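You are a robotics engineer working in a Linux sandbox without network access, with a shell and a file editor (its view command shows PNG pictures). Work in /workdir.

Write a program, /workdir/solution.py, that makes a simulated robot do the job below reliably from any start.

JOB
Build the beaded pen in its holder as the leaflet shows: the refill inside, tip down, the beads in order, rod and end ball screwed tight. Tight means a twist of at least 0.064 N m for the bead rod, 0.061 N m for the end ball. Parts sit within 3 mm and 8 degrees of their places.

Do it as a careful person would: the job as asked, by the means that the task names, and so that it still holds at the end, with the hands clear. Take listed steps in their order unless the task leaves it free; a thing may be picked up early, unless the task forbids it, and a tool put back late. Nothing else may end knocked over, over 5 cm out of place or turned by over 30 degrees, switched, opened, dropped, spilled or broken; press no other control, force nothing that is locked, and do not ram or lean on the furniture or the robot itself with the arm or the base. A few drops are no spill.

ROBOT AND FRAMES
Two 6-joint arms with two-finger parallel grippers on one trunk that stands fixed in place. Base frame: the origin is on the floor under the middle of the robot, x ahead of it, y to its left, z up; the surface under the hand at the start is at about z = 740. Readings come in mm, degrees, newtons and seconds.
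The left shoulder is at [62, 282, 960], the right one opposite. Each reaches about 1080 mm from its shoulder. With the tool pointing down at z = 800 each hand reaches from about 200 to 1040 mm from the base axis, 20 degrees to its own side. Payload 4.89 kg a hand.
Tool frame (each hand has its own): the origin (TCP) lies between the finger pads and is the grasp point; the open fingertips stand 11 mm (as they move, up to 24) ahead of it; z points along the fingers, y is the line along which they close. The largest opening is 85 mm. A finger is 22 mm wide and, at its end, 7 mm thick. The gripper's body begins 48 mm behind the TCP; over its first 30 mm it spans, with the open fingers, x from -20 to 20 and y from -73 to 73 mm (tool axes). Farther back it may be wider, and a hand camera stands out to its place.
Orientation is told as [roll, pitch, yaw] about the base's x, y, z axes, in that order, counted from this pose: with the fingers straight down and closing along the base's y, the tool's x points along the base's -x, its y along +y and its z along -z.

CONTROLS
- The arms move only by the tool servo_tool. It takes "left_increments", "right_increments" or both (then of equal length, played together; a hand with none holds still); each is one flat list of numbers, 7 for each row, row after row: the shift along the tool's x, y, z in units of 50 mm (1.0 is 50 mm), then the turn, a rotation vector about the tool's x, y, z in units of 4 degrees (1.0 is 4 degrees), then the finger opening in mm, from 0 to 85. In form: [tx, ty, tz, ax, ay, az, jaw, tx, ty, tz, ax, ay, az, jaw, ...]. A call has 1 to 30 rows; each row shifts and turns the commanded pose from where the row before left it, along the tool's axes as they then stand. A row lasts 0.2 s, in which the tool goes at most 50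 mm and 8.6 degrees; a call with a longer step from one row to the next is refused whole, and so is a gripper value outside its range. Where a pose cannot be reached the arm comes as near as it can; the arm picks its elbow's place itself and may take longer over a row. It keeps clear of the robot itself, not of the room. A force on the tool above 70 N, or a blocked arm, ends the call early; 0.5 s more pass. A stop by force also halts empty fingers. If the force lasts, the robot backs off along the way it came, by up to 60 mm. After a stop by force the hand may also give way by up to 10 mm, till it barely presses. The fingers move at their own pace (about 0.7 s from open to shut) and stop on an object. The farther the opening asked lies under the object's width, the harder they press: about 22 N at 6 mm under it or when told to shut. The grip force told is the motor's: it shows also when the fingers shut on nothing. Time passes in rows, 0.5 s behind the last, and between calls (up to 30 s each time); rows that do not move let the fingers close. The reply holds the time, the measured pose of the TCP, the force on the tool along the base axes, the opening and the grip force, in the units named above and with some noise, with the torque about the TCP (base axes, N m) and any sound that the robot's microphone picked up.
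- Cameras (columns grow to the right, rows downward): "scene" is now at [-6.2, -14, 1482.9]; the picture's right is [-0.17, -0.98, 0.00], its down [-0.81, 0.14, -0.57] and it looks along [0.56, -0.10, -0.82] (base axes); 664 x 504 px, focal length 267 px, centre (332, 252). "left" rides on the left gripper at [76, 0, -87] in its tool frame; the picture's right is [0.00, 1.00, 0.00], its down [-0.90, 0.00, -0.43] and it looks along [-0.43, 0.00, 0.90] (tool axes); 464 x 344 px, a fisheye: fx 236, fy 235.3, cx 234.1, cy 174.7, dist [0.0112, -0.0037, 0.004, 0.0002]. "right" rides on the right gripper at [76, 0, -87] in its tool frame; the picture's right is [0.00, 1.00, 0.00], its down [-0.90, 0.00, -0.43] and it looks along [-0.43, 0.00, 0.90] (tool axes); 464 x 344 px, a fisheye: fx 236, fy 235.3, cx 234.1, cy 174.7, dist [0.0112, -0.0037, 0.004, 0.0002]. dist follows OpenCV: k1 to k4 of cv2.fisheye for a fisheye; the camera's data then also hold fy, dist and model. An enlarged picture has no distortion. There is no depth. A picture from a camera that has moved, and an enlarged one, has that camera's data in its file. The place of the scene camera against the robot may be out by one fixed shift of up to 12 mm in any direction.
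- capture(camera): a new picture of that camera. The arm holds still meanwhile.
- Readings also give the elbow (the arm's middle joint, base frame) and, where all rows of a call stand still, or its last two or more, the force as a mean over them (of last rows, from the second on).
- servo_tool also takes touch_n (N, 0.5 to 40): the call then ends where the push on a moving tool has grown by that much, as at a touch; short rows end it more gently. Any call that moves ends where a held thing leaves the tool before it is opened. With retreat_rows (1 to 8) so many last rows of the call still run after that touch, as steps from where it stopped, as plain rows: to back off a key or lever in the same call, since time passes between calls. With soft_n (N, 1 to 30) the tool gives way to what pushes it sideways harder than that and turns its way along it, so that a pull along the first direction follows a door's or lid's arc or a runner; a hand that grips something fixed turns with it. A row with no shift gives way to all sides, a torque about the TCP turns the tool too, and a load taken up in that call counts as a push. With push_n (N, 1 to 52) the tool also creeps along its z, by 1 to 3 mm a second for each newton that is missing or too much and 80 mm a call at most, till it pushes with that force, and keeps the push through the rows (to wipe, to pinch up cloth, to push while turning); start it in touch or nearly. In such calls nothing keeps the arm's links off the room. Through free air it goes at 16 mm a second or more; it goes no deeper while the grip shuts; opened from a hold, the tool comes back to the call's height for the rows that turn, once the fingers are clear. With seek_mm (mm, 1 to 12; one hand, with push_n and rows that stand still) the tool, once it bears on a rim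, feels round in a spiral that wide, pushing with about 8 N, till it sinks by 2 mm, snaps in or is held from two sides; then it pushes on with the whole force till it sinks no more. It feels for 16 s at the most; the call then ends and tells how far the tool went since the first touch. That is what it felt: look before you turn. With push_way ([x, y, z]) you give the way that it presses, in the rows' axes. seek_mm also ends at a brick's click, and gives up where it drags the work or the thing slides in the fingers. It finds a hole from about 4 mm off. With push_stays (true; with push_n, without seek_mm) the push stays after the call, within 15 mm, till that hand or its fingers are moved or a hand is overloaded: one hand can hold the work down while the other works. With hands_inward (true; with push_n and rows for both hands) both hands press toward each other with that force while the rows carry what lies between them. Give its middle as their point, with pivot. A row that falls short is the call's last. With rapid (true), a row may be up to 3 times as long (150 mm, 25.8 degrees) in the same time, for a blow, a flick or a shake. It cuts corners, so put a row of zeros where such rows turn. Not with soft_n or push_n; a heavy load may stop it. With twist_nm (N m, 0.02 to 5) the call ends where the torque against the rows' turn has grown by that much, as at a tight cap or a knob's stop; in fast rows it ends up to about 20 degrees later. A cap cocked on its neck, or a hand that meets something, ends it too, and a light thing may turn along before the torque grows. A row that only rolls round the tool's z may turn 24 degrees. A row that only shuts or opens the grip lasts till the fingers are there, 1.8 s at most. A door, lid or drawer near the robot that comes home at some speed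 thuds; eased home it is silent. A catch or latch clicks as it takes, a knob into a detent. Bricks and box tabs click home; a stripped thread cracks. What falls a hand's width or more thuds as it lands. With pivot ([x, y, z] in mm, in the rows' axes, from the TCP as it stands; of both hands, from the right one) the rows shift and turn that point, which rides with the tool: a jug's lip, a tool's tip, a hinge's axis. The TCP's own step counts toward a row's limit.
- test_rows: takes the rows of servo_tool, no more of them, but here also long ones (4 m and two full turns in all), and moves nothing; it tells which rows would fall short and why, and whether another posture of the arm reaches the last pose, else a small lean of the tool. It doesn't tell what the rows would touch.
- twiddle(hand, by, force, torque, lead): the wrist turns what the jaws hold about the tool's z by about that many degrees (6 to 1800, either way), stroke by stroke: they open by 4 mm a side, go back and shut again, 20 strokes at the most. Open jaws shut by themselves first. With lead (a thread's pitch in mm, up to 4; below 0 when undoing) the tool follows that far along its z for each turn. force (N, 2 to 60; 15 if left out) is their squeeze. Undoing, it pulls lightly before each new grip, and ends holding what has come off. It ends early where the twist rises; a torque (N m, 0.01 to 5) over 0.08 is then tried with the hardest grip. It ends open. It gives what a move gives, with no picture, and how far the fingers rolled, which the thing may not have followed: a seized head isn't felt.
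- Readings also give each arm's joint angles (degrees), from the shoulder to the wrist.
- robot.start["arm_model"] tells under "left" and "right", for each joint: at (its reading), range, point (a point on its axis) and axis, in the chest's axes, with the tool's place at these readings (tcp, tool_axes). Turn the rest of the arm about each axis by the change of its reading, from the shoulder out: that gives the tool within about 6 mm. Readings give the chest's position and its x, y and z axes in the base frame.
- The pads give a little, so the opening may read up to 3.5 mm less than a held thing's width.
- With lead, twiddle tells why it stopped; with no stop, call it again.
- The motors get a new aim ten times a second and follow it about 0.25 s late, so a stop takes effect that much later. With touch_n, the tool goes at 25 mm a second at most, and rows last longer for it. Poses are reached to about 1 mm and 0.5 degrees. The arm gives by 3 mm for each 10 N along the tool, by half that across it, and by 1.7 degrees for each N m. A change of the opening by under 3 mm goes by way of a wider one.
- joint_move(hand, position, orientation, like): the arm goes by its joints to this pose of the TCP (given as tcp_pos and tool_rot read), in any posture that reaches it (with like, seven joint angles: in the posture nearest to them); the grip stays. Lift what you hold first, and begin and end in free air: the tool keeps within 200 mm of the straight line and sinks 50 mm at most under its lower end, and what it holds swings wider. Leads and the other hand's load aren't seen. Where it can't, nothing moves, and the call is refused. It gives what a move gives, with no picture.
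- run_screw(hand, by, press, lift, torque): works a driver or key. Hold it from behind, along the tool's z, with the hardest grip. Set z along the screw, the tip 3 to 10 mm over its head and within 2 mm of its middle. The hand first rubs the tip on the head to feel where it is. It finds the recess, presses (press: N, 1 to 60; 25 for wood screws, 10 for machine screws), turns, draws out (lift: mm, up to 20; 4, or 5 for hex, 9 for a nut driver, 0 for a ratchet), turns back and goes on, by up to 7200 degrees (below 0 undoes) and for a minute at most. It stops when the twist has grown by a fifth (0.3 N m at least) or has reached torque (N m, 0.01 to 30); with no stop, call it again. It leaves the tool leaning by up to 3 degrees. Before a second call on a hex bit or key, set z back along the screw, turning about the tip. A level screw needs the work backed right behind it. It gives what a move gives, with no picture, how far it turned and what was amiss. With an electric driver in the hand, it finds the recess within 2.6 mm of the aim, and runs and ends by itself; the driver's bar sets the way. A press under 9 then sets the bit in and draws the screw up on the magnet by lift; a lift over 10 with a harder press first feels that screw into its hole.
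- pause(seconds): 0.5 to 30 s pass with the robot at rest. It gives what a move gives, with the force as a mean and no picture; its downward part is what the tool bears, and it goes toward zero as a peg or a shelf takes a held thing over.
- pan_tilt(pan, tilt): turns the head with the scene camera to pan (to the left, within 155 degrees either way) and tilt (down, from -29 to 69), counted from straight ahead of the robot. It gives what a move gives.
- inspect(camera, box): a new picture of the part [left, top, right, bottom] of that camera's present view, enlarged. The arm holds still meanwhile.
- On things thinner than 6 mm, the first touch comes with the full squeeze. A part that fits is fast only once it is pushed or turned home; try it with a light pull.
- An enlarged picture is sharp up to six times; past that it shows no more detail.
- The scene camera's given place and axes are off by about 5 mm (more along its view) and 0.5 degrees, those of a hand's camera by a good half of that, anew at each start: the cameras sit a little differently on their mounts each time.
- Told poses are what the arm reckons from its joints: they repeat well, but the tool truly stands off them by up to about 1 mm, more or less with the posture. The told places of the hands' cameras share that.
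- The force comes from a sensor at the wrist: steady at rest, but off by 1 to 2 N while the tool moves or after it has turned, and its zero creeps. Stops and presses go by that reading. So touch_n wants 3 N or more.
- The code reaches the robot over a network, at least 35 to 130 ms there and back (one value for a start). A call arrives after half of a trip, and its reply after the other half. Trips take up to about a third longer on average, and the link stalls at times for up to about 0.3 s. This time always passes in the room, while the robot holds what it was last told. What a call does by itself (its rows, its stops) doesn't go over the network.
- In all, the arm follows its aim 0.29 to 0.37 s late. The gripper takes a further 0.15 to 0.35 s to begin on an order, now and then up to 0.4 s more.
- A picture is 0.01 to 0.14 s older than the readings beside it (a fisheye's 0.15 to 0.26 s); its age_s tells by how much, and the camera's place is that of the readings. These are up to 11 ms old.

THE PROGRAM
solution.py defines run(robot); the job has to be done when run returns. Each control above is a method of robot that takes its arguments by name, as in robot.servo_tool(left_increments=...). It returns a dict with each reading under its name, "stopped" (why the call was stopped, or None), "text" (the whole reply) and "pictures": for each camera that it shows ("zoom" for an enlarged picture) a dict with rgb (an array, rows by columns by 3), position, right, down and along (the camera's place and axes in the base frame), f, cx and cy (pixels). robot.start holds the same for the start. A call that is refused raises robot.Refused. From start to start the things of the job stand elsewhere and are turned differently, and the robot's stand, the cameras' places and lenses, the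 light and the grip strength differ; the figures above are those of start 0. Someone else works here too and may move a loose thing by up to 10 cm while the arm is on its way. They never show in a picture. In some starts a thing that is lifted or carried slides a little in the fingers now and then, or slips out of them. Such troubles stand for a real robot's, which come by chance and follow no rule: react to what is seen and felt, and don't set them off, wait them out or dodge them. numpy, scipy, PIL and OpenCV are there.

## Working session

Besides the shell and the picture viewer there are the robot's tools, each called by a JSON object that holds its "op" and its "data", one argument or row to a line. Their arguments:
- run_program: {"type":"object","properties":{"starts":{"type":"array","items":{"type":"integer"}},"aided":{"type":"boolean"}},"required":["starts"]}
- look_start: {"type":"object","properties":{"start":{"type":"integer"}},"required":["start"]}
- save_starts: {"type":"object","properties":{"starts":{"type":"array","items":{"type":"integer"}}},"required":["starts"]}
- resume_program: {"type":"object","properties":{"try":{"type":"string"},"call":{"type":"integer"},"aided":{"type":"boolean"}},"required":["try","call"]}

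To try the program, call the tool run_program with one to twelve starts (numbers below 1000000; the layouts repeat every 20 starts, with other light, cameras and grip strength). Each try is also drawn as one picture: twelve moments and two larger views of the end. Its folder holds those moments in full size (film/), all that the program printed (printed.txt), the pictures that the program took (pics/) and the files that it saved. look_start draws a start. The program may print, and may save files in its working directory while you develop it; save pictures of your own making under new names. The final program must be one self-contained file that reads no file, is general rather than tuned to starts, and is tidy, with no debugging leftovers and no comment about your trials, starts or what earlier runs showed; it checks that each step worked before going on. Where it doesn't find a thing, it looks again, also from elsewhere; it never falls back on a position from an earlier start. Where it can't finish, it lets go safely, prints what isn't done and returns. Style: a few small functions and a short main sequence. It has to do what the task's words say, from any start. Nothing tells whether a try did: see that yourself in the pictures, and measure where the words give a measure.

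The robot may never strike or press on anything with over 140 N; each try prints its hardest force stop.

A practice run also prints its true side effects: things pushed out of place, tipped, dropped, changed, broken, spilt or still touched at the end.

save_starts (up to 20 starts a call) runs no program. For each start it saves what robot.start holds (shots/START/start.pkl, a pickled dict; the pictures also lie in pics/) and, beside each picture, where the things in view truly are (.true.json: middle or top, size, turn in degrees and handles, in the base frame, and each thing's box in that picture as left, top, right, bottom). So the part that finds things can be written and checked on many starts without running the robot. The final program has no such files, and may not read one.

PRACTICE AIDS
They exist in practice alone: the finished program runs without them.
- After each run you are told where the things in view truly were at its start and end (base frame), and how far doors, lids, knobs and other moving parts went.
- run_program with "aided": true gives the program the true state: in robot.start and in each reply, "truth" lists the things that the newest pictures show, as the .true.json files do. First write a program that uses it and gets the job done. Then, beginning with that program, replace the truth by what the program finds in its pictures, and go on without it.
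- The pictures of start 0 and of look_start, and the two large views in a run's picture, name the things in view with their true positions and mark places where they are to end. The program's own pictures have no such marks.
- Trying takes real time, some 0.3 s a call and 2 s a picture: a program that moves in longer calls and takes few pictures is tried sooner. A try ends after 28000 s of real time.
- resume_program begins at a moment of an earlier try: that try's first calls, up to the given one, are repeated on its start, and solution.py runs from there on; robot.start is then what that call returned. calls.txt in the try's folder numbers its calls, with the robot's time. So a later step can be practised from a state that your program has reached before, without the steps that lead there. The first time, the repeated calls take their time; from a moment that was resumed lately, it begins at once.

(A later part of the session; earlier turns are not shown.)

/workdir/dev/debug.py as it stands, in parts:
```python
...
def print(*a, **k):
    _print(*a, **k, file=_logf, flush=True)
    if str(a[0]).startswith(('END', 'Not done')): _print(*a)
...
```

{"op": "run_program", "data": {
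  "starts": [100,101,102,103,104,105,106,107,108,109],
  "aided": false
}}

```text
start 100: the program ran to its end; ended at 700 s after 355 calls; force stops 0; side effects: none; picture: runs/043_start100/film.png
truly, at the start (base frame, mm): pen barrel middle [405.0, 130.0, 785.0], turned -55.0 degrees; ink refill middle [432.0, 93.0, 785.0], turned -55.0 degrees; pink bead middle [567.0, -33.0, 747.0], turned 28.0 degrees; gold spacer middle [557.0, -190.0, 757.0], turned -26.0 degrees; dotted bead middle [579.0, 131.0, 748.0], turned 146.0 degrees; gold spacer middle [664.0, -185.0, 757.0], turned -26.0 degrees; yellow bead middle [742.0, -17.0, 747.0], turned -17.0 degrees; bead rod middle [458.0, 54.0, 790.0], turned -55.0 degrees; end ball middle [600.0, -210.0, 760.0], turned -26.0 degrees; beaded pen leaflet middle [794.0, 142.0, 873.0], turned -48.0 degrees; green bead middle [579.0, -145.0, 761.0], turned -26.0 degrees; purple bead middle [642.0, -230.0, 761.0], turned -26.0 degrees; bead board middle [621.0, -165.0, 749.0], turned -26.0 degrees; pen parts rack middle [431.0, 93.0, 758.0], turned -55.0 degrees
truly, at the end (base frame, mm): pen barrel middle [600.0, 6.0, 787.0], turned -50.0 degrees; ink refill middle [601.0, 7.0, 800.0], turned -62.0 degrees; pink bead middle [601.0, 6.0, 853.0], turned 21.0 degrees; gold spacer middle [601.0, 6.0, 885.0], turned -46.0 degrees; dotted bead middle [601.0, 6.0, 874.0], turned 134.0 degrees; gold spacer middle [600.0, 6.0, 863.0], turned -43.0 degrees; yellow bead middle [601.0, 6.0, 895.0], turned -40.0 degrees; bead rod middle [600.0, 6.0, 864.0], turned -23.0 degrees; end ball middle [600.0, 6.0, 908.0], turned -72.0 degrees; green bead middle [579.0, -145.0, 761.0], turned -26.0 degrees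; beaded pen leaflet middle [794.0, 142.0, 873.0], turned -48.0 degrees; bead board middle [621.0, -165.0, 749.0], turned -26.0 degrees; purple bead middle [642.0, -230.0, 761.0], turned -26.0 degrees; pen parts rack middle [431.0, 93.0, 758.0], turned -55.0 degrees
truly, parts that move: club box left front ear turns from 90 (shut) to 0 (open) degrees: -0 at the start, -0 to -0 on the way, -0 at the end

start 101: the program ran to its end; ended at 933 s after 421 calls; force stops 0; side effects: none; picture: runs/043_start101/film.png
truly, at the start (base frame, mm): pen barrel middle [451.0, 155.0, 785.0], turned -55.0 degrees; ink refill middle [478.0, 119.0, 785.0], turned -55.0 degrees; pink bead middle [568.0, -159.0, 747.0], turned 4.0 degrees; gold spacer middle [634.0, -169.0, 757.0], turned -60.0 degrees; dotted bead middle [480.0, -114.0, 748.0], turned -173.0 degrees; gold spacer middle [724.0, -225.0, 757.0], turned -60.0 degrees; yellow bead middle [519.0, 16.0, 747.0], turned -29.0 degrees; bead rod middle [503.0, 80.0, 790.0], turned -55.0 degrees; end ball middle [657.0, -209.0, 760.0], turned -60.0 degrees; purple bead middle [681.0, -250.0, 761.0], turned -60.0 degrees; beaded pen leaflet middle [742.0, 138.0, 873.0], turned -53.0 degrees; green bead middle [677.0, -144.0, 761.0], turned -60.0 degrees; bead board middle [700.0, -184.0, 749.0], turned -60.0 degrees; green tape middle [823.0, -372.0, 749.0], turned -155.0 degrees; eraser middle [876.0, -319.0, 748.0], turned -37.0 degrees; pen parts rack middle [477.0, 118.0, 758.0], turned -55.0 degrees
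truly, at the end (base frame, mm): pen barrel middle [600.0, 6.0, 787.0], turned -49.0 degrees; ink refill middle [600.0, 6.0, 800.0], turned -57.0 degrees; pink bead middle [601.0, 6.0, 853.0], turned -12.0 degrees; gold spacer middle [600.0, 7.0, 863.0], turned -71.0 degrees; dotted bead middle [600.0, 7.0, 874.0], turned 176.0 degrees; gold spacer middle [600.0, 7.0, 885.0], turned -80.0 degrees; yellow bead middle [600.0, 7.0, 895.0], turned -58.0 degrees; bead rod middle [600.0, 7.0, 864.0], turned -14.0 degrees; end ball middle [600.0, 7.0, 908.0], turned -115.0 degrees; beaded pen leaflet middle [742.0, 138.0, 873.0], turned -53.0 degrees; green bead middle [677.0, -144.0, 761.0], turned -60.0 degrees; bead board middle [700.0, -184.0, 749.0], turned -60.0 degrees; purple bead middle [681.0, -250.0, 761.0], turned -60.0 degrees; pen parts rack middle [477.0, 118.0, 758.0], turned -55.0 degrees
truly, parts that move: club box left front ear turns from 90 (shut) to 0 (open) degrees: -0 at the start, -0 to -0 on the way, -0 at the end; club box left side turns from 90 (shut) to 0 (open) degrees: 0 at the start, 0 to 0 on the way, 0 at the end

start 102: the program ran to its end; ended at 890 s after 482 calls; force stops 0; side effects: none; picture: runs/043_start102/film.png
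truly, at the start (base frame, mm): pen barrel middle [488.0, 197.0, 785.0], turned -67.0 degrees; ink refill middle [507.0, 156.0, 785.0], turned -67.0 degrees; pink bead middle [545.0, 284.0, 747.0], turned -141.0 degrees; gold spacer middle [687.0, -50.0, 757.0], turned -10.0 degrees; dotted bead middle [563.0, 68.0, 748.0], turned 114.0 degrees; yellow bead middle [813.0, -66.0, 747.0], turned -176.0 degrees; bead rod middle [524.0, 113.0, 790.0], turned -67.0 degrees; end ball middle [733.0, -58.0, 760.0], turned -10.0 degrees; beaded pen leaflet middle [731.0, 332.0, 873.0], turned -51.0 degrees; pen parts rack middle [506.0, 156.0, 758.0], turned -67.0 degrees; green bead middle [696.0, -1.0, 761.0], turned -10.0 degrees; purple bead middle [780.0, -67.0, 761.0], turned -10.0 degrees; bead board middle [742.0, -9.0, 749.0], turned -10.0 degrees; green tape middle [823.0, -231.0, 749.0], turned -155.0 degrees; eraser middle [876.0, -177.0, 748.0], turned -37.0 degrees
truly, at the end (base frame, mm): pen barrel middle [600.0, 148.0, 787.0], turned -110.0 degrees; ink refill middle [600.0, 147.0, 800.0], turned -9.0 degrees; pink bead middle [600.0, 147.0, 853.0], turned -163.0 degrees; gold spacer middle [600.0, 148.0, 863.0], turned -21.0 degrees; dotted bead middle [600.0, 148.0, 874.0], turned 98.0 degrees; gold spacer middle [600.0, 148.0, 885.0], turned -29.0 degrees; yellow bead middle [600.0, 148.0, 895.0], turned -152.0 degrees; bead rod middle [600.0, 148.0, 864.0], turned -52.0 degrees; end ball middle [600.0, 148.0, 908.0], turned -71.0 degrees; pen parts rack middle [505.0, 156.0, 758.0], turned -67.0 degrees; beaded pen leaflet middle [731.0, 332.0, 873.0], turned -51.0 degrees; green bead middle [696.0, -1.0, 761.0], turned -10.0 degrees; bead board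 middle [742.0, -9.0, 749.0], turned -10.0 degrees; purple bead middle [780.0, -67.0, 761.0], turned -10.0 degrees
truly, parts that move: club box left front ear turns from 90 (shut) to 0 (open) degrees: -0 at the start, -0 to -0 on the way, -0 at the end; club box left side turns from 90 (shut) to 0 (open) degrees: 0 at the start, 0 to 0 on the way, 0 at the end; club box left back ear turns from 90 (shut) to 0 (open) degrees: 0 at the start, 0 to 0 on the way, 0 at the end

start 103: the program ran to its end; ended at 719 s after 366 calls; force stops 0; side effects: none; picture: runs/043_start103/film.png
truly, at the start (base frame, mm): pen barrel middle [413.0, 25.0, 785.0], turned -41.0 degrees; ink refill middle [449.0, -4.0, 785.0], turned -41.0 degrees; pink bead middle [800.0, -131.0, 747.0], turned -124.0 degrees; gold spacer middle [610.0, -29.0, 757.0], turned -62.0 degrees; dotted bead middle [832.0, -100.0, 748.0], turned 105.0 degrees; gold spacer middle [698.0, -89.0, 757.0], turned -62.0 degrees; yellow bead middle [561.0, 123.0, 747.0], turned -140.0 degrees; bead rod middle [483.0, -35.0, 790.0], turned -41.0 degrees; end ball middle [632.0, -70.0, 760.0], turned -62.0 degrees; beaded pen leaflet middle [748.0, 241.0, 873.0], turned -32.0 degrees; purple bead middle [653.0, -112.0, 761.0], turned -62.0 degrees; green bead middle [654.0, -6.0, 761.0], turned -62.0 degrees; green tape middle [823.0, -301.0, 749.0], turned -155.0 degrees; bead board middle [676.0, -47.0, 749.0], turned -62.0 degrees; pen parts rack middle [447.0, -4.0, 758.0], turned -41.0 degrees; eraser middle [876.0, -248.0, 748.0], turned -37.0 degrees
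truly, at the end (base frame, mm): pen barrel middle [600.0, 77.0, 787.0], turned -50.0 degrees; ink refill middle [600.0, 77.0, 800.0], turned -59.0 degrees; pink bead middle [600.0, 77.0, 853.0], turned -138.0 degrees; gold spacer middle [600.0, 77.0, 863.0], turned -85.0 degrees; dotted bead middle [601.0, 77.0, 874.0], turned 87.0 degrees; gold spacer middle [600.0, 78.0, 885.0], turned -87.0 degrees; yellow bead middle [600.0, 77.0, 895.0], turned -62.0 degrees; bead rod middle [600.0, 77.0, 864.0], turned -7.0 degrees; end ball middle [600.0, 77.0, 908.0], turned -139.0 degrees; beaded pen leaflet middle [748.0, 241.0, 873.0], turned -32.0 degrees; green bead middle [654.0, -6.0, 761.0], turned -62.0 degrees; pen parts rack middle [448.0, -4.0, 758.0], turned -41.0 degrees; bead board middle [676.0, -47.0, 749.0], turned -62.0 degrees; purple bead middle [653.0, -112.0, 761.0], turned -62.0 degrees
truly, parts that move: club box left side turns from 90 (shut) to 0 (open) degrees: 0 at the start, 0 to 0 on the way, 0 at the end; club box left back ear turns from 90 (shut) to 0 (open) degrees: 0 at the start, 0 to 0 on the way, 0 at the end

start 104: the program ran to its end; ended at 837 s after 402 calls; force stops 0; side effects: none; picture: runs/043_start104/film.png
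truly, at the start (base frame, mm): pen barrel middle [472.0, 288.0, 785.0], turned -39.0 degrees; ink refill middle [509.0, 261.0, 785.0], turned -39.0 degrees; pink bead middle [378.0, 111.0, 747.0], turned 151.0 degrees; gold spacer middle [509.0, -25.0, 757.0], turned -55.0 degrees; dotted bead middle [657.0, 91.0, 748.0], turned -107.0 degrees; gold spacer middle [604.0, -73.0, 757.0], turned -55.0 degrees; yellow bead middle [607.0, -153.0, 747.0], turned 43.0 degrees; bead rod middle [544.0, 231.0, 790.0], turned -39.0 degrees; end ball middle [536.0, -63.0, 760.0], turned -55.0 degrees; purple bead middle [563.0, -102.0, 761.0], turned -55.0 degrees; beaded pen leaflet middle [723.0, 343.0, 873.0], turned -34.0 degrees; bead board middle [577.0, -35.0, 749.0], turned -55.0 degrees; green bead middle [550.0, 4.0, 761.0], turned -55.0 degrees; green tape middle [788.0, -266.0, 749.0], turned -155.0 degrees; pen parts rack middle [507.0, 260.0, 758.0], turned -39.0 degrees; eraser middle [841.0, -213.0, 748.0], turned -37.0 degrees
truly, at the end (base frame, mm): pen barrel middle [565.0, 112.0, 787.0], turned -50.0 degrees; ink refill middle [564.0, 113.0, 800.0], turned -43.0 degrees; pink bead middle [565.0, 112.0, 853.0], turned 156.0 degrees; gold spacer middle [565.0, 112.0, 863.0], turned -56.0 degrees; dotted bead middle [565.0, 112.0, 874.0], turned 61.0 degrees; gold spacer middle [565.0, 112.0, 885.0], turned -63.0 degrees; yellow bead middle [565.0, 112.0, 895.0], turned 23.0 degrees; bead rod middle [565.0, 112.0, 864.0], turned -3.0 degrees; end ball middle [565.0, 112.0, 908.0], turned -106.0 degrees; pen parts rack middle [507.0, 260.0, 758.0], turned -39.0 degrees; green bead middle [550.0, 4.0, 761.0], turned -55.0 degrees; beaded pen leaflet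 middle [723.0, 343.0, 873.0], turned -34.0 degrees; bead board middle [577.0, -35.0, 749.0], turned -55.0 degrees; purple bead middle [563.0, -102.0, 761.0], turned -55.0 degrees
truly, parts that move: club box left front ear turns from 90 (shut) to 0 (open) degrees: -0 at the start, -0 to -0 on the way, -0 at the end

start 105: the program ran to its end; ended at 763 s after 382 calls; force stops 0; side effects: none; picture: runs/043_start105/film.png
truly, at the start (base frame, mm): pen barrel middle [444.0, 215.0, 785.0], turned -36.0 degrees; ink refill middle [481.0, 189.0, 785.0], turned -36.0 degrees; pink bead middle [503.0, 50.0, 747.0], turned -165.0 degrees; gold spacer middle [602.0, -51.0, 757.0], turned -51.0 degrees; dotted bead middle [586.0, 5.0, 748.0], turned -163.0 degrees; gold spacer middle [701.0, -92.0, 757.0], turned -51.0 degrees; yellow bead middle [583.0, 70.0, 747.0], turned -39.0 degrees; bead rod middle [518.0, 160.0, 790.0], turned -36.0 degrees; end ball middle [632.0, -88.0, 760.0], turned -51.0 degrees; beaded pen leaflet middle [754.0, 263.0, 873.0], turned -36.0 degrees; purple bead middle [662.0, -124.0, 761.0], turned -51.0 degrees; green bead middle [641.0, -20.0, 761.0], turned -51.0 degrees; pen parts rack middle [480.0, 188.0, 758.0], turned -36.0 degrees; bead board middle [671.0, -56.0, 749.0], turned -51.0 degrees
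truly, at the end (base frame, mm): pen barrel middle [636.0, 112.0, 787.0], turned -49.0 degrees; ink refill middle [635.0, 112.0, 800.0], turned -30.0 degrees; pink bead middle [636.0, 112.0, 853.0], turned -177.0 degrees; gold spacer middle [636.0, 112.0, 863.0], turned -62.0 degrees; dotted bead middle [635.0, 112.0, 874.0], turned -180.0 degrees; gold spacer middle [635.0, 112.0, 885.0], turned -72.0 degrees; yellow bead middle [635.0, 112.0, 895.0], turned -65.0 degrees; bead rod middle [636.0, 112.0, 864.0], turned 4.0 degrees; end ball middle [636.0, 112.0, 908.0], turned -104.0 degrees; beaded pen leaflet middle [754.0, 263.0, 873.0], turned -36.0 degrees; pen parts rack middle [480.0, 188.0, 758.0], turned -36.0 degrees; green bead middle [641.0, -20.0, 761.0], turned -51.0 degrees; bead board middle [671.0, -56.0, 749.0], turned -51.0 degrees; purple bead middle [662.0, -124.0, 761.0], turned -51.0 degrees
truly, parts that move: club box left front ear turns from 90 (shut) to 0 (open) degrees: -0 at the start, -0 to -0 on the way, -0 at the end

start 106: the program ran to its end; ended at 748 s after 363 calls; force stops 0; side effects: none; picture: runs/043_start106/film.png
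truly, at the start (base frame, mm): pen barrel middle [377.0, 268.0, 785.0], turned -96.0 degrees; ink refill middle [373.0, 223.0, 785.0], turned -96.0 degrees; pink bead middle [534.0, -229.0, 747.0], turned 68.0 degrees; gold spacer middle [301.0, 92.0, 757.0], turned -88.0 degrees; dotted bead middle [521.0, 134.0, 748.0], turned -156.0 degrees; gold spacer middle [355.0, 0.0, 757.0], turned -88.0 degrees; yellow bead middle [462.0, -220.0, 747.0], turned 31.0 degrees; bead rod middle [367.0, 177.0, 790.0], turned -96.0 degrees; end ball middle [303.0, 45.0, 760.0], turned -88.0 degrees; notepad middle [519.0, -345.0, 748.0], turned -94.0 degrees; eraser middle [444.0, -345.0, 748.0], turned -82.0 degrees; beaded pen leaflet middle [725.0, 84.0, 873.0], turned -95.0 degrees; green tape middle [369.0, -345.0, 749.0], turned 160.0 degrees; club box left back ear middle [521.0, -436.0, 741.0], turned to 0.0 degrees (shut 90.0, open 0.0); purple bead middle [305.0, -2.0, 761.0], turned -88.0 degrees; blue ribbon spool middle [809.0, -235.0, 754.0], turned 90.0 degrees
truly, at the end (base frame, mm): pen barrel middle [479.0, 80.0, 787.0], turned -93.0 degrees; ink refill middle [479.0, 80.0, 800.0], turned -102.0 degrees; pink bead middle [479.0, 79.0, 853.0], turned 64.0 degrees; gold spacer middle [479.0, 79.0, 885.0], turned -106.0 degrees; dotted bead middle [479.0, 79.0, 874.0], turned 174.0 degrees; gold spacer middle [479.0, 79.0, 863.0], turned -92.0 degrees; yellow bead middle [479.0, 79.0, 895.0], turned 13.0 degrees; bead rod middle [479.0, 79.0, 864.0], turned -56.0 degrees; end ball middle [479.0, 79.0, 908.0], turned -150.0 degrees; green bead middle [351.0, 94.0, 761.0], turned -88.0 degrees; pen parts rack middle [372.0, 224.0, 758.0], turned -96.0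 degrees; beaded pen leaflet middle [725.0, 84.0, 873.0], turned -95.0 degrees; bead board middle [353.0, 47.0, 749.0], turned -88.0 degrees; purple bead middle [305.0, -2.0, 761.0], turned -88.0 degrees
truly, parts that move: club box left back ear turns from 90 (shut) to 0 (open) degrees: 0 at the start, 0 to 0 on the way, 0 at the end; club box left side turns from 90 (shut) to 0 (open) degrees: 0 at the start, 0 to 0 on the way, 0 at the end; club box left front ear turns from 90 (shut) to 0 (open) degrees: -0 at the start, -0 to -0 on the way, -0 at the end; club box left lid wing turns from 90 (shut) to 0 (open) degrees: 0 at the start, 0 to 0 on the way, 0 at the end

start 107: the program ran to its end; ended at 682 s after 359 calls; force stops 0; side effects: none; picture: runs/043_start107/film.png
truly, at the start (base frame, mm): pen barrel middle [638.0, 203.0, 785.0], turned -68.0 degrees; ink refill middle [656.0, 161.0, 785.0], turned -68.0 degrees; pink bead middle [784.0, -89.0, 755.0], turned -100.0 degrees; dotted bead middle [779.0, 47.0, 748.0], turned 171.0 degrees; yellow bead middle [795.0, -245.0, 747.0], turned 162.0 degrees; bead rod middle [673.0, 117.0, 790.0], turned -68.0 degrees; pen parts rack middle [655.0, 161.0, 758.0], turned -68.0 degrees; purple bead middle [760.0, -226.0, 761.0], turned -62.0 degrees; beaded pen leaflet middle [872.0, 262.0, 873.0], turned -33.0 degrees; green bead middle [761.0, -120.0, 761.0], turned -62.0 degrees; bead board middle [783.0, -161.0, 749.0], turned -62.0 degrees
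truly, at the end (base frame, mm): pen barrel middle [706.0, 42.0, 787.0], turned -110.0 degrees; ink refill middle [707.0, 41.0, 800.0], turned -63.0 degrees; pink bead middle [706.0, 42.0, 853.0], turned -35.0 degrees; gold spacer middle [706.0, 42.0, 863.0], turned -79.0 degrees; dotted bead middle [706.0, 41.0, 874.0], turned 149.0 degrees; gold spacer middle [706.0, 42.0, 885.0], turned -77.0 degrees; yellow bead middle [706.0, 42.0, 895.0], turned 83.0 degrees; bead rod middle [706.0, 42.0, 864.0], turned -31.0 degrees; end ball middle [706.0, 42.0, 908.0], turned -103.0 degrees; green bead middle [761.0, -120.0, 761.0], turned -62.0 degrees; bead board middle [782.0, -161.0, 749.0], turned -62.0 degrees; beaded pen leaflet middle [872.0, 262.0, 873.0], turned -33.0 degrees; pen parts rack middle [656.0, 160.0, 758.0], turned -68.0 degrees; purple bead middle [760.0, -226.0, 761.0], turned -62.0 degrees
truly, parts that move: club box left front ear turns from 90 (shut) to 0 (open) degrees: -0 at the start, -0 to -0 on the way, -0 at the end; club box left side turns from 90 (shut) to 0 (open) degrees: 0 at the start, 0 to 0 on the way, 0 at the end; club box left back ear turns from 90 (shut) to 0 (open) degrees: 0 at the start, 0 to 0 on the way, 0 at the end; club box inner wall turns from 90 (shut) to 0 (open) degrees: -0 at the start, -0 to -0 on the way, -0 at the end; club box front wall turns from 90 (shut) to 0 (open) degrees: -0 at the start, -0 to -0 on the way, -0 at the end; club box wall top turns from 90 (shut) to 0 (open) degrees: -0 at the start, -0 to -0 on the way, -0 at the end

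start 108: the program ran to its end; ended at 830 s after 416 calls; force stops 0; side effects: none; picture: runs/043_start108/film.png
truly, at the start (base frame, mm): pen barrel middle [345.0, 3.0, 785.0], turned -9.0 degrees; ink refill middle [390.0, -3.0, 785.0], turned -9.0 degrees; pink bead middle [520.0, -216.0, 747.0], turned -97.0 degrees; dotted bead middle [491.0, -122.0, 748.0], turned 135.0 degrees; yellow bead middle [633.0, -265.0, 747.0], turned 111.0 degrees; bead rod middle [436.0, -11.0, 790.0], turned -9.0 degrees; beaded pen leaflet middle [731.0, 55.0, 873.0], turned -48.0 degrees; purple bead middle [681.0, -257.0, 761.0], turned -48.0 degrees; pen parts rack middle [390.0, -4.0, 758.0], turned -9.0 degrees; green bead middle [655.0, -154.0, 761.0], turned -48.0 degrees; bead board middle [686.0, -188.0, 749.0], turned -48.0 degrees; green tape middle [823.0, -443.0, 749.0], turned -155.0 degrees
truly, at the end (base frame, mm): pen barrel middle [600.0, -64.0, 787.0], turned 10.0 degrees; ink refill middle [600.0, -65.0, 800.0], turned -9.0 degrees; pink bead middle [600.0, -64.0, 853.0], turned -105.0 degrees; gold spacer middle [600.0, -64.0, 885.0], turned -80.0 degrees; dotted bead middle [600.0, -64.0, 874.0], turned 122.0 degrees; gold spacer middle [600.0, -64.0, 863.0], turned -59.0 degrees; yellow bead middle [601.0, -64.0, 895.0], turned 84.0 degrees; bead rod middle [600.0, -64.0, 864.0], turned 32.0 degrees; end ball middle [600.0, -64.0, 908.0], turned -116.0 degrees; beaded pen leaflet middle [731.0, 55.0, 873.0], turned -48.0 degrees; green bead middle [655.0, -154.0, 761.0], turned -48.0 degrees; pen parts rack middle [390.0, -4.0, 758.0], turned -9.0 degrees; bead board middle [686.0, -188.0, 749.0], turned -48.0 degrees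; purple bead middle [681.0, -257.0, 761.0], turned -48.0 degrees
truly, parts that move: club box left front ear turns from 90 (shut) to 0 (open) degrees: -0 at the start, -0 to -0 on the way, -0 at the end; club box left side turns from 90 (shut) to 0 (open) degrees: 0 at the start, 0 to 0 on the way, 0 at the end; club box left back ear turns from 90 (shut) to 0 (open) degrees: 0 at the start, 0 to 0 on the way, 0 at the end

start 109: the program ran to its end; ended at 799 s after 381 calls; force stops 0; side effects: none; picture: runs/043_start109/film.png
truly, at the start (base frame, mm): pen barrel middle [416.0, 180.0, 785.0], turned -69.0 degrees; ink refill middle [434.0, 138.0, 785.0], turned -69.0 degrees; pink bead middle [519.0, 315.0, 747.0], turned -122.0 degrees; gold spacer middle [622.0, 73.0, 757.0], turned -54.0 degrees; dotted bead middle [494.0, 44.0, 748.0], turned 22.0 degrees; gold spacer middle [718.0, 27.0, 757.0], turned -54.0 degrees; yellow bead middle [596.0, 97.0, 747.0], turned 172.0 degrees; bead rod middle [449.0, 94.0, 790.0], turned -69.0 degrees; end ball middle [650.0, 35.0, 760.0], turned -54.0 degrees; purple bead middle [678.0, -3.0, 761.0], turned -54.0 degrees; beaded pen leaflet middle [747.0, 352.0, 873.0], turned -48.0 degrees; green bead middle [662.0, 102.0, 761.0], turned -54.0 degrees; bead board middle [690.0, 65.0, 749.0], turned -54.0 degrees; pen parts rack middle [432.0, 138.0, 758.0], turned -69.0 degrees; green tape middle [788.0, -195.0, 749.0], turned -155.0 degrees; eraser middle [841.0, -142.0, 748.0], turned -37.0 degrees
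truly, at the end (base frame, mm): pen barrel middle [565.0, 183.0, 787.0], turned -50.0 degrees; ink refill middle [565.0, 183.0, 800.0], turned -66.0 degrees; pink bead middle [565.0, 183.0, 853.0], turned -130.0 degrees; gold spacer middle [565.0, 183.0, 863.0], turned -77.0 degrees; dotted bead middle [565.0, 183.0, 874.0], turned 3.0 degrees; gold spacer middle [565.0, 183.0, 885.0], turned -86.0 degrees; yellow bead middle [565.0, 183.0, 895.0], turned 61.0 degrees; bead rod middle [565.0, 183.0, 864.0], turned -32.0 degrees; end ball middle [565.0, 183.0, 908.0], turned -113.0 degrees; pen parts rack middle [433.0, 137.0, 758.0], turned -69.0 degrees; beaded pen leaflet middle [747.0, 352.0, 873.0], turned -48.0 degrees; green bead middle [662.0, 103.0, 761.0], turned -54.0 degrees; bead board middle [690.0, 65.0, 749.0], turned -54.0 degrees; purple bead middle [678.0, -3.0, 761.0], turned -54.0 degrees
truly, parts that move: club box left side turns from 90 (shut) to 0 (open) degrees: 0 at the start, 0 to 0 on the way, 0 at the end; club box left back ear turns from 90 (shut) to 0 (open) degrees: 0 at the start, 0 to 0 on the way, 0 at the end
```

```bash
cd /workdir && cp solution.py dev/final_043.py; for d in runs/043_start*; do echo "== $d: printed: [$(cat $d/printed.txt)] twiddles: $(grep -c twiddle $d/calls.txt) pauses: $(grep -c pause $d/calls.txt) left: $(grep -c 'left the tool' $d/calls.txt)"; done; ls runs/043_start102; grep -n -i -E "twiddle|pause|twist" runs/043_start102/calls.txt | cut -c1-220 | head -30
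```

```text
== runs/043_start100: printed: [] twiddles: 3 pauses: 24 left: 0
== runs/043_start101: printed: [] twiddles: 3 pauses: 60 left: 0
== runs/043_start102: printed: [] twiddles: 3 pauses: 48 left: 0
== runs/043_start103: printed: [] twiddles: 3 pauses: 30 left: 0
== runs/043_start104: printed: [] twiddles: 3 pauses: 36 left: 0
== runs/043_start105: printed: [] twiddles: 3 pauses: 36 left: 0
== runs/043_start106: printed: [] twiddles: 3 pauses: 24 left: 0
== runs/043_start107: printed: [] twiddles: 3 pauses: 30 left: 0
== runs/043_start108: printed: [] twiddles: 3 pauses: 48 left: 0
== runs/043_start109: printed: [] twiddles: 3 pauses: 36 left: 0
calls.txt
film
film.png
pics
printed.txt
solution.py
215:215 359.7 s twiddle
219:219 372.9 s pause
220:220 374.0 s pause
221:221 375.0 s pause
223:223 378.0 s pause
224:224 379.1 s pause
225:225 380.1 s pause
229:229 389.0 s pause
230:230 390.1 s pause
231:231 391.1 s pause
233:233 394.1 s pause
234:234 395.2 s pause
235:235 396.3 s pause
410:410 713.2 s twiddle
411:411 748.7 s twiddle
415:415 759.6 s pause
416:416 760.6 s pause
417:417 761.7 s pause
419:419 764.9 s pause
420:420 766.0 s pause
421:421 767.0 s pause
425:425 778.4 s pause
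426:426 779.5 s pause
427:427 780.5 s pause
429:429 783.5 s pause
430:430 784.6 s pause
431:431 785.6 s pause
435:435 796.1 s pause
436:436 797.2 s pause
437:437 798.2 s pause
```

View /workdir/runs/043_start102/film.png

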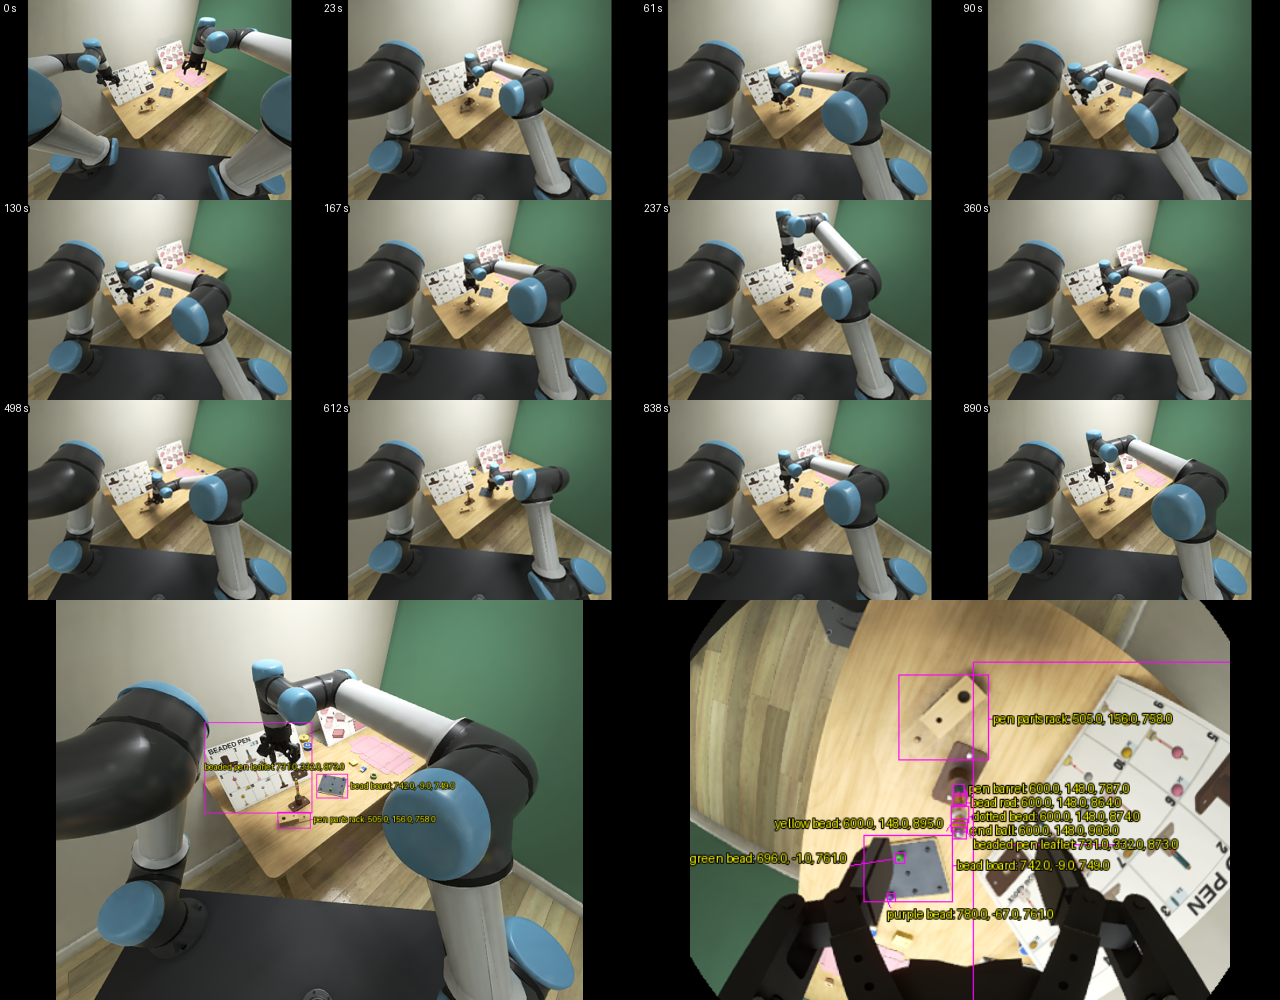

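```bash
cd /workdir && sed -n 95,216p runs/043_start102/calls.txt | awk '{printf "%s %s %s%s | ", $1,$2,$4,($5?" "$5" "$6" "$7" "$8" "$9:"")} END{print ""}'; ls runs/043_start102/pics | head -5; ls runs/043_start102/pics | wc -l; for d in runs/043_start*; do echo "$d inspect: $(grep -c inspect $d/calls.txt) surveys: $(awk '{if($4=="inspect"){n++; if(n==5)s++} else n=0} END{print s}' $d/calls.txt)"; done
```

```text
95 121.5 inspect | 96 122.7 test_rows | 97 126.1 servo_tool | 98 126.1 inspect | 99 126.3 test_rows | 100 130.1 servo_tool | 101 130.1 inspect | 102 130.8 test_rows | 103 135.3 servo_tool | 104 135.4 inspect | 105 137.9 servo_tool | 106 139.7 servo_tool | 107 141.2 servo_tool | 108 141.3 test_rows | 109 142.0 servo_tool | 110 143.8 servo_tool | 111 145.1 servo_tool | 112 145.2 test_rows | 113 147.4 servo_tool | 114 147.4 inspect | 115 147.6 test_rows | 116 151.3 servo_tool | 117 151.4 inspect | 118 151.8 test_rows | 119 151.8 test_rows | 120 157.4 servo_tool | 121 157.5 inspect | 122 157.5 inspect | 123 157.6 inspect | 124 157.7 inspect | 125 157.8 inspect | 126 160.2 test_rows | 127 163.3 servo_tool | 128 163.4 inspect | 129 163.5 test_rows | 130 167.3 servo_tool | 131 167.6 inspect | 132 168.2 test_rows | 133 173.8 servo_tool | 134 173.9 inspect | 135 176.4 servo_tool | 136 178.2 servo_tool | 137 179.7 servo_tool | 138 179.8 test_rows | 139 180.9 servo_tool | 140 183.7 servo_tool | 141 183.7 inspect | 142 187.2 servo_tool | 143 187.2 inspect | 144 188.9 servo_tool | 145 192.3 servo_tool | 146 194.2 servo_tool | 147 195.6 servo_tool | 148 195.7 test_rows | 149 197.8 servo_tool | 150 197.8 inspect | 151 198.0 test_rows | 152 201.8 servo_tool | 153 201.8 inspect | 154 202.6 test_rows | 155 206.4 servo_tool | 156 206.4 inspect | 157 206.6 test_rows | 158 210.3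 servo_tool | 159 210.4 inspect | 160 211.5 test_rows | 161 216.0 servo_tool | 162 216.1 inspect | 163 218.7 servo_tool | 164 220.6 servo_tool | 165 222.1 servo_tool | 166 222.2 test_rows | 167 222.9 servo_tool | 168 224.5 servo_tool | 169 225.8 servo_tool | 170 225.9 test_rows | 171 228.1 servo_tool | 172 228.1 inspect | 173 228.2 test_rows | 174 232.0 servo_tool | 175 232.0 inspect | 176 232.9 test_rows | 177 236.9 servo_tool | 178 236.9 inspect | 179 237.0 inspect | 180 237.1 inspect | 181 237.2 inspect | 182 237.3 inspect | 183 239.5 test_rows | 184 242.6 servo_tool | 185 242.7 inspect | 186 242.8 test_rows | 187 246.6 servo_tool | 188 246.6 inspect | 189 247.7 test_rows | 190 251.3 servo_tool | 191 251.3 inspect | 192 253.9 servo_tool | 193 255.6 servo_tool | 194 257.2 servo_tool | 195 257.2 test_rows | 196 258.4 servo_tool | 197 260.7 servo_tool | 198 260.8 inspect | 199 262.7 servo_tool | 200 262.7 inspect | 201 267.4 servo_tool | 202 269.1 servo_tool | 203 274.5 servo_tool | 204 276.4 servo_tool | 205 277.8 servo_tool | 206 277.9 test_rows | 207 283.0 servo_tool | 208 283.1 inspect | 209 283.2 test_rows | 210 287.0 servo_tool | 211 287.1 inspect | 212 288.0 test_rows | 213 292.5 servo_tool | 214 297.0 servo_tool | 215 359.7 twiddle | 216 364.9 servo_tool | 
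000_left.json
000_left.png
000_right.json
000_right.png
000_scene.json
226
runs/043_start100 inspect: 80 surveys: 1
runs/043_start101 inspect: 78 surveys: 1
runs/043_start102 inspect: 110 surveys: 4
runs/043_start103 inspect: 80 surveys: 1
runs/043_start104 inspect: 88 surveys: 2
runs/043_start105 inspect: 82 surveys: 1
runs/043_start106 inspect: 80 surveys: 1
runs/043_start107 inspect: 78 surveys: 1
runs/043_start108 inspect: 88 surveys: 2
runs/043_start109 inspect: 80 surveys: 1
```

```bash
cd /workdir && python - <<'E'
import re
for s in (102,104,108):
    L=[l.split() for l in open(f'runs/043_start{s}/calls.txt')]
    n=0
    for i,l in enumerate(L):
        if len(l)>3 and l[3]=='inspect':
            n+=1
            if n==5: print(s,'survey at call',l[0],l[1], ' '.join(x[3][0]+'@'+x[1] for x in L[max(0,i-24):i-4]))
        else: n=0
E
ls runs/043_start102/pics | grep png | tr '\n' ' ' | cut -c1-900; for n in 1 4 16; do echo "=== $n"; awk '/put_down end ball/{f=1} f' runs/042_start$n/log.txt | grep -v cannot | cut -c1-200 | head -30; done
```

```text
102 survey at call 37 39.0 t@13.6 s@16.3 i@16.4 t@17.0 s@18.9 i@19.0 t@19.6 s@22.8 i@22.9 t@23.5 s@25.6 i@25.7 t@26.3 s@29.4 i@29.5 t@30.1 s@32.1 i@32.1 t@35.5 s@38.6
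102 survey at call 66 77.1 s@48.9 i@48.9 t@51.1 s@55.2 i@55.3 s@58.0 s@59.7 s@61.2 t@61.3 s@62.0 s@63.8 s@65.1 t@65.2 s@67.4 i@67.4 t@67.6 s@71.3 i@71.4 t@72.1 s@76.5
102 survey at call 125 157.8 i@130.1 t@130.8 s@135.3 i@135.4 s@137.9 s@139.7 s@141.2 t@141.3 s@142.0 s@143.8 s@145.1 t@145.2 s@147.4 i@147.4 t@147.6 s@151.3 i@151.4 t@151.8 t@151.8 s@157.4
102 survey at call 182 237.3 s@210.3 i@210.4 t@211.5 s@216.0 i@216.1 s@218.7 s@220.6 s@222.1 t@222.2 s@222.9 s@224.5 s@225.8 t@225.9 s@228.1 i@228.1 t@228.2 s@232.0 i@232.0 t@232.9 s@236.9
104 survey at call 37 38.8 t@14.0 s@16.7 i@16.8 t@17.3 s@19.2 i@19.3 t@19.9 s@22.9 i@23.0 t@23.6 s@25.7 i@25.8 t@26.4 s@29.4 i@29.5 t@30.1 s@32.0 i@32.0 t@35.4 s@38.4
104 survey at call 249 475.1 t@446.6 s@450.7 i@450.8 t@450.9 s@454.6 i@454.6 t@455.5 s@460.4 i@460.5 s@462.0 s@463.3 t@463.4 s@464.4 s@467.1 i@467.1 t@467.3 s@470.9 i@471.0 t@471.5 s@474.8
108 survey at call 37 40.9 t@14.5 s@17.2 i@17.3 t@17.9 s@20.5 i@20.6 t@21.3 s@24.9 i@25.0 t@25.6 s@27.7 i@27.8 t@28.4 s@31.5 i@31.6 t@32.2 s@34.1 i@34.1 t@37.4 s@40.5
108 survey at call 181 333.2 i@305.8 t@307.0 s@310.7 i@310.8 t@310.9 s@314.6 i@314.7 t@316.0 s@319.6 i@319.7 s@321.2 s@322.5 t@322.6 s@325.1 i@325.2 t@325.3 s@329.0 i@329.1 t@329.5 s@332.8
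000_left.png 000_right.png 000_scene.png 004_zoom.png 005_zoom.png 006_zoom.png 007_zoom.png 011_zoom.png 014_zoom.png 018_zoom.png 021_zoom.png 025_zoom.png 028_zoom.png 032_zoom.png 035_zoom.png 039_zoom.png 040_zoom.png 041_zoom.png 042_zoom.png 043_zoom.png 047_zoom.png 051_zoom.png 055_zoom.png 067_zoom.png 070_zoom.png 074_zoom.png 075_zoom.png 076_zoom.png 077_zoom.png 078_zoom.png 082_zoom.png 085_zoom.png 090_zoom.png 098_zoom.png 101_zoom.png 110_zoom.png 114_zoom.png 117_zoom.png 121_zoom.png 124_zoom.png 136_zoom.png 139_zoom.png 144_zoom.png 145_zoom.png 146_zoom.png 147_zoom.png 148_zoom.png 151_zoom.png 155_zoom.png 158_zoom.png 166_zoom.png 169_zoom.png 177_zoom.png 180_zoom.png 183_zoom.png 187_zoom.png 190_zoom.png 201_zoom.png 204_zoom.png 208_zoom.png 209_zoom.png 210_zoom.png 211_zoom.png 212_zoom.png 215_zoom.png 218_zoom.png 222_zoom.png 229_zoom.png 231_zoom.png 2
=== 1
[753] put_down end ball
[759] on_pen end ball
    fit247 on_pen m=0.20 at [605.09  10.14 905.11] tilt 0.0 d [ 4.59  3.31 -1.48] [-0. -0. -0.]
    RISE end ball inf lean 0.0 
[765] find end ball
[765] survey end ball
    survey 248 wood [ 0.12 -0.31  5.29]
    fit249 fit_bead m=0.86 at [477.09 118.74 779.29] tilt 0.0 d [ 0.15  0.73 -7.59] [0. 0. 0.]
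    tint end ball True 0.07 [-0.09  0.2 ] [-0.08  0.18]
    tint end ball True 0.05 [-0.1   0.21] [-0.09  0.2 ]
[778] pick end ball
    fit250 pick m=0.65 at [477.2  118.75 779.29] tilt 0.0 d [0.11 0.01 0.  ] [0. 0. 0.]
    tool [476.7  118.58 825.77] yaw 40 tilt 0 w 12.5 held [-0.53  0.   21.78] [-0.  0. -1.] foot [-90.61 139.97  60.25]
[784] insert end ball
    fit251 measure_held m=0.73 at [599.99   7.22 927.1 ] tilt 0.7 d [-1.55  0.43  0.81] [-0.2 -0.4  0. ]
    fit252 measure_mouth m=0.63 at [600.63   7.02 906.2 ] tilt 0.0 d [0.13 0.19 0.01] [0. 0. 0.]
    ! 789 TOUCH [] [601.15   5.85 933.27] F [0.2, -0.5, 2.0] w 12.5
    fit253 measure_held m=0.76 at [600.56   6.97 928.03] tilt 0.7 d [ 0.31 -0.3   0.13] [ 0.   0.4 -0.1]
    fit254 measure_mouth m=0.65 at [600.53   6.73 906.18] tilt 0.1 d [-0.1  -0.29 -0.02] [-0.  0.  0.]
    ! 793 TOUCH [] [600.55   4.84 933.34] F [0.1, -0.4, 1.1] w 12.5
    fit255 measure_held m=0.73 at [600.27   6.39 928.32] tilt 0.2 d [-0.1   0.16  0.03] [-0.  -0.1 -0.1]
    fit256 measure_mouth m=0.66 at [600.63   6.85 906.19] tilt 0.1 d [ 0.1   0.12 -0.  ] [0. 0. 0.]
    ! 797 TOUCH [] [600.22   3.48 933.  ] F [-0.4, -0.3, 1.1] w 12.5
    fit257 measure_held m=0.72 at [600.46   6.57 928.34] tilt 0.5 d [-0.11 -0.17  0.17] [0.1 0.4 0. ]
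    fit258 measure_mouth m=0.65 at [600.79   6.85 906.19] tilt 0.1 d [ 0.16 -0.   -0.01] [-0.  0. -0.]
    ! 801 TOUCH [] [601.02   5.98 933.2 ] F [0.2, -0.1, 1.5] w 12.5
    fit259 measure_held m=0.73 at [600.41   6.91 928.54] tilt 0.4 d [-0.13  0.09  0.12] [0.  0.3 0.1]
    fit260 measure_mouth m=0.63 at [600.85   7.3  906.21] tilt 0.1 d [0.06 0.46 0.01] [ 0. -0.  0.]
    ! 805 TOUCH [] [599.25   4.95 932.87] F [0.2, -0.1, 1.1] w 12.5
    fit261 measure_held m=0.70 at [601.24   6.54 929.09] tilt 0.5 d [ 0.57 -0.05 -0.36] [ 0.1  0.1 -0. ]
=== 4
[651] put_down end ball
[658] on_pen end ball
    fit475 on_pen m=0.18 at [569.88 109.91 909.3 ] tilt 0.3 d [ 5.49 -3.44  1.52] [0. 0. 0.]
    RISE end ball inf lean 0.3 
[666] find end ball
[666] survey end ball
    survey 476 wood [ 0.17 -0.33  5.04]
    fit477 fit_bead m=0.83 at [507.45 262.03 780.14] tilt 0.0 d [-0.46  0.7  -5.79] [0. 0. 0.]
    tint end ball True 0.04 [-0.17  0.24] [-0.16  0.24]
    tint end ball True 0.05 [-0.17  0.23] [-0.17  0.25]
[679] pick end ball
    fit478 pick m=0.70 at [507.26 261.76 780.14] tilt 0.0 d [-0.19 -0.27  0.  ] [0. 0. 0.]
    tool [507.03 262.11 827.1 ] yaw 60 tilt 0 w 12.8 held [ 0.29  0.   22.17] [ 0.  0. -1.] foot [-18.66 157.89  59.7 ]
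[685] insert end ball
    fit479 measure_held m=0.69 at [564.09 115.36 928.44] tilt 0.6 d [-1.65  0.15  1.5 ] [-0.  -0.2  0.1]
    fit480 measure_mouth m=0.58 at [564.35 113.44 907.37] tilt 0.3 d [-0.05  0.09 -0.01] [-0.  0.  0.]
    ! 690 TOUCH [] [565.12 112.06 934.4 ] F [0.2, 0.5, -0.1] w 12.8
    fit481 measure_held m=0.72 at [564.08 113.47 929.77] tilt 0.3 d [-0.34  0.63  0.36] [-0.1  0.1  0.1]
    fit482 measure_mouth m=0.54 at [563.83 113.33 907.37] tilt 0.3 d [-0.52 -0.12 -0.  ] [ 0.  0. -0.]
    ! 694 TOUCH [] [564.32 112.12 934.37] F [0.9, 0.6, 1.0] w 12.8
    tool [564.32 112.12 934.37] yaw 97 tilt 1 w 12.8 held [-1.56  0.59 23.89] [ 0. -0. -1.] foot [  0.12   0.2  165.59]
[694] catch_thread end ball
    ! 696 None ['heard: thud'] [561.92 113.02 934.37] F [4.0, -0.9, 3.0] w 23.1
    ! 697 None ['heard: thud'] [562.02 112.92 963.87] F [4.1, -0.7, 1.8] w 23.1
[697] on_pen end ball
    fit483 on_pen m=0.29 at [557.39 115.05 902.01] tilt 0.6 d [-6.44  1.73 -5.76] [ 0. -0. -0.]
    RISE end ball inf lean 0.5 
[703] find end ball
[703] survey end ball
    survey 484 wood [ 0.17 -0.33  4.98]
=== 16
[783] put_down end ball
[789] on_pen end ball
    fit433 on_pen m=0.29 at [675.07  72.3  902.57] tilt 1.2 d [ 0.85 -6.02 -5.41] [-0.   0.1 -0. ]
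    RISE end ball inf lean 1.1 
[795] find end ball
[795] survey end ball
    survey 434 wood [ 0.18 -0.36  5.34]
    fit435 fit_bead m=0.74 at [481.32  86.41 780.94] tilt 0.0 d [ 1.05  0.48 -1.99] [0. 0. 0.]
    tint end ball True 0.13 [-0.04  0.17] [-0.04  0.16]
    tint end ball True 0.13 [-0.03  0.16] [-0.03  0.14]
[808] pick end ball
    fit436 pick m=0.70 at [481.16  86.19 780.94] tilt 0.0 d [-0.16 -0.22  0.  ] [0. 0. 0.]
    tool [480.89  85.73 827.53] yaw 60 tilt 0 w 12.8 held [-0.26 -0.   21.69] [-0. -0. -1.] foot [-183.47   55.11   57.65]
[814] insert end ball
    fit437 measure_held m=0.73 at [674.62  79.41 929.24] tilt 1.5 d [-0.9  -0.28  1.59] [-0.   0.8 -0.1]
    fit438 measure_mouth m=0.66 at [674.36  78.03 907.58] tilt 1.1 d [ 0.14 -0.28  0.  ] [-0. -0.  0.]
    ! 819 TOUCH [] [675.05  76.85 934.68] F [-0.8, 0.0, 0.4] w 12.8
    fit439 measure_held m=0.70 at [674.88  78.47 930.54] tilt 1.3 d [-0.67 -0.07 -0.08] [-0.  -0.   0.1]
    fit440 measure_mouth m=0.69 at [674.72  78.19 907.59] tilt 1.1 d [0.36 0.17 0.01] [0. 0. 0.]
    ! 823 TOUCH [] [675.53  76.96 935.05] F [0.0, -0.8, 1.6] w 12.8
    fit441 measure_held m=0.64 at [674.92  79.04 928.85] tilt 1.4 d [-0.33 -0.16  0.69] [0.  0.4 0. ]
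    fit442 measure_mouth m=0.67 at [674.63  78.66 907.59] tilt 1.3 d [-0.09  0.47  0.02] [ 0. -0.  0.]
    ! 827 TOUCH [] [675.61  75.3  934.25] F [-0.3, -0.6, 1.0] w 12.8
    tool [675.61  75.3  934.25] yaw 98 tilt 1 w 12.8 held [-2.11 -0.38 23.61] [-0.02 -0.   -1.  ] foot [  0.24  -1.28 165.58]
[827] catch_thread end ball
    ! 829 None ['heard: thud'] [672.01  82.3  934.55] F [-4.9, -1.4, -9.3] w 22.4
[830] on_pen end ball
    fit443 on_pen m=0.38 at [676.31  74.53 901.08] tilt 1.4 d [ 1.68 -4.13 -6.89] [-0.  0. -0.]
    RISE end ball inf lean 1.3 
[836] find end ball
```

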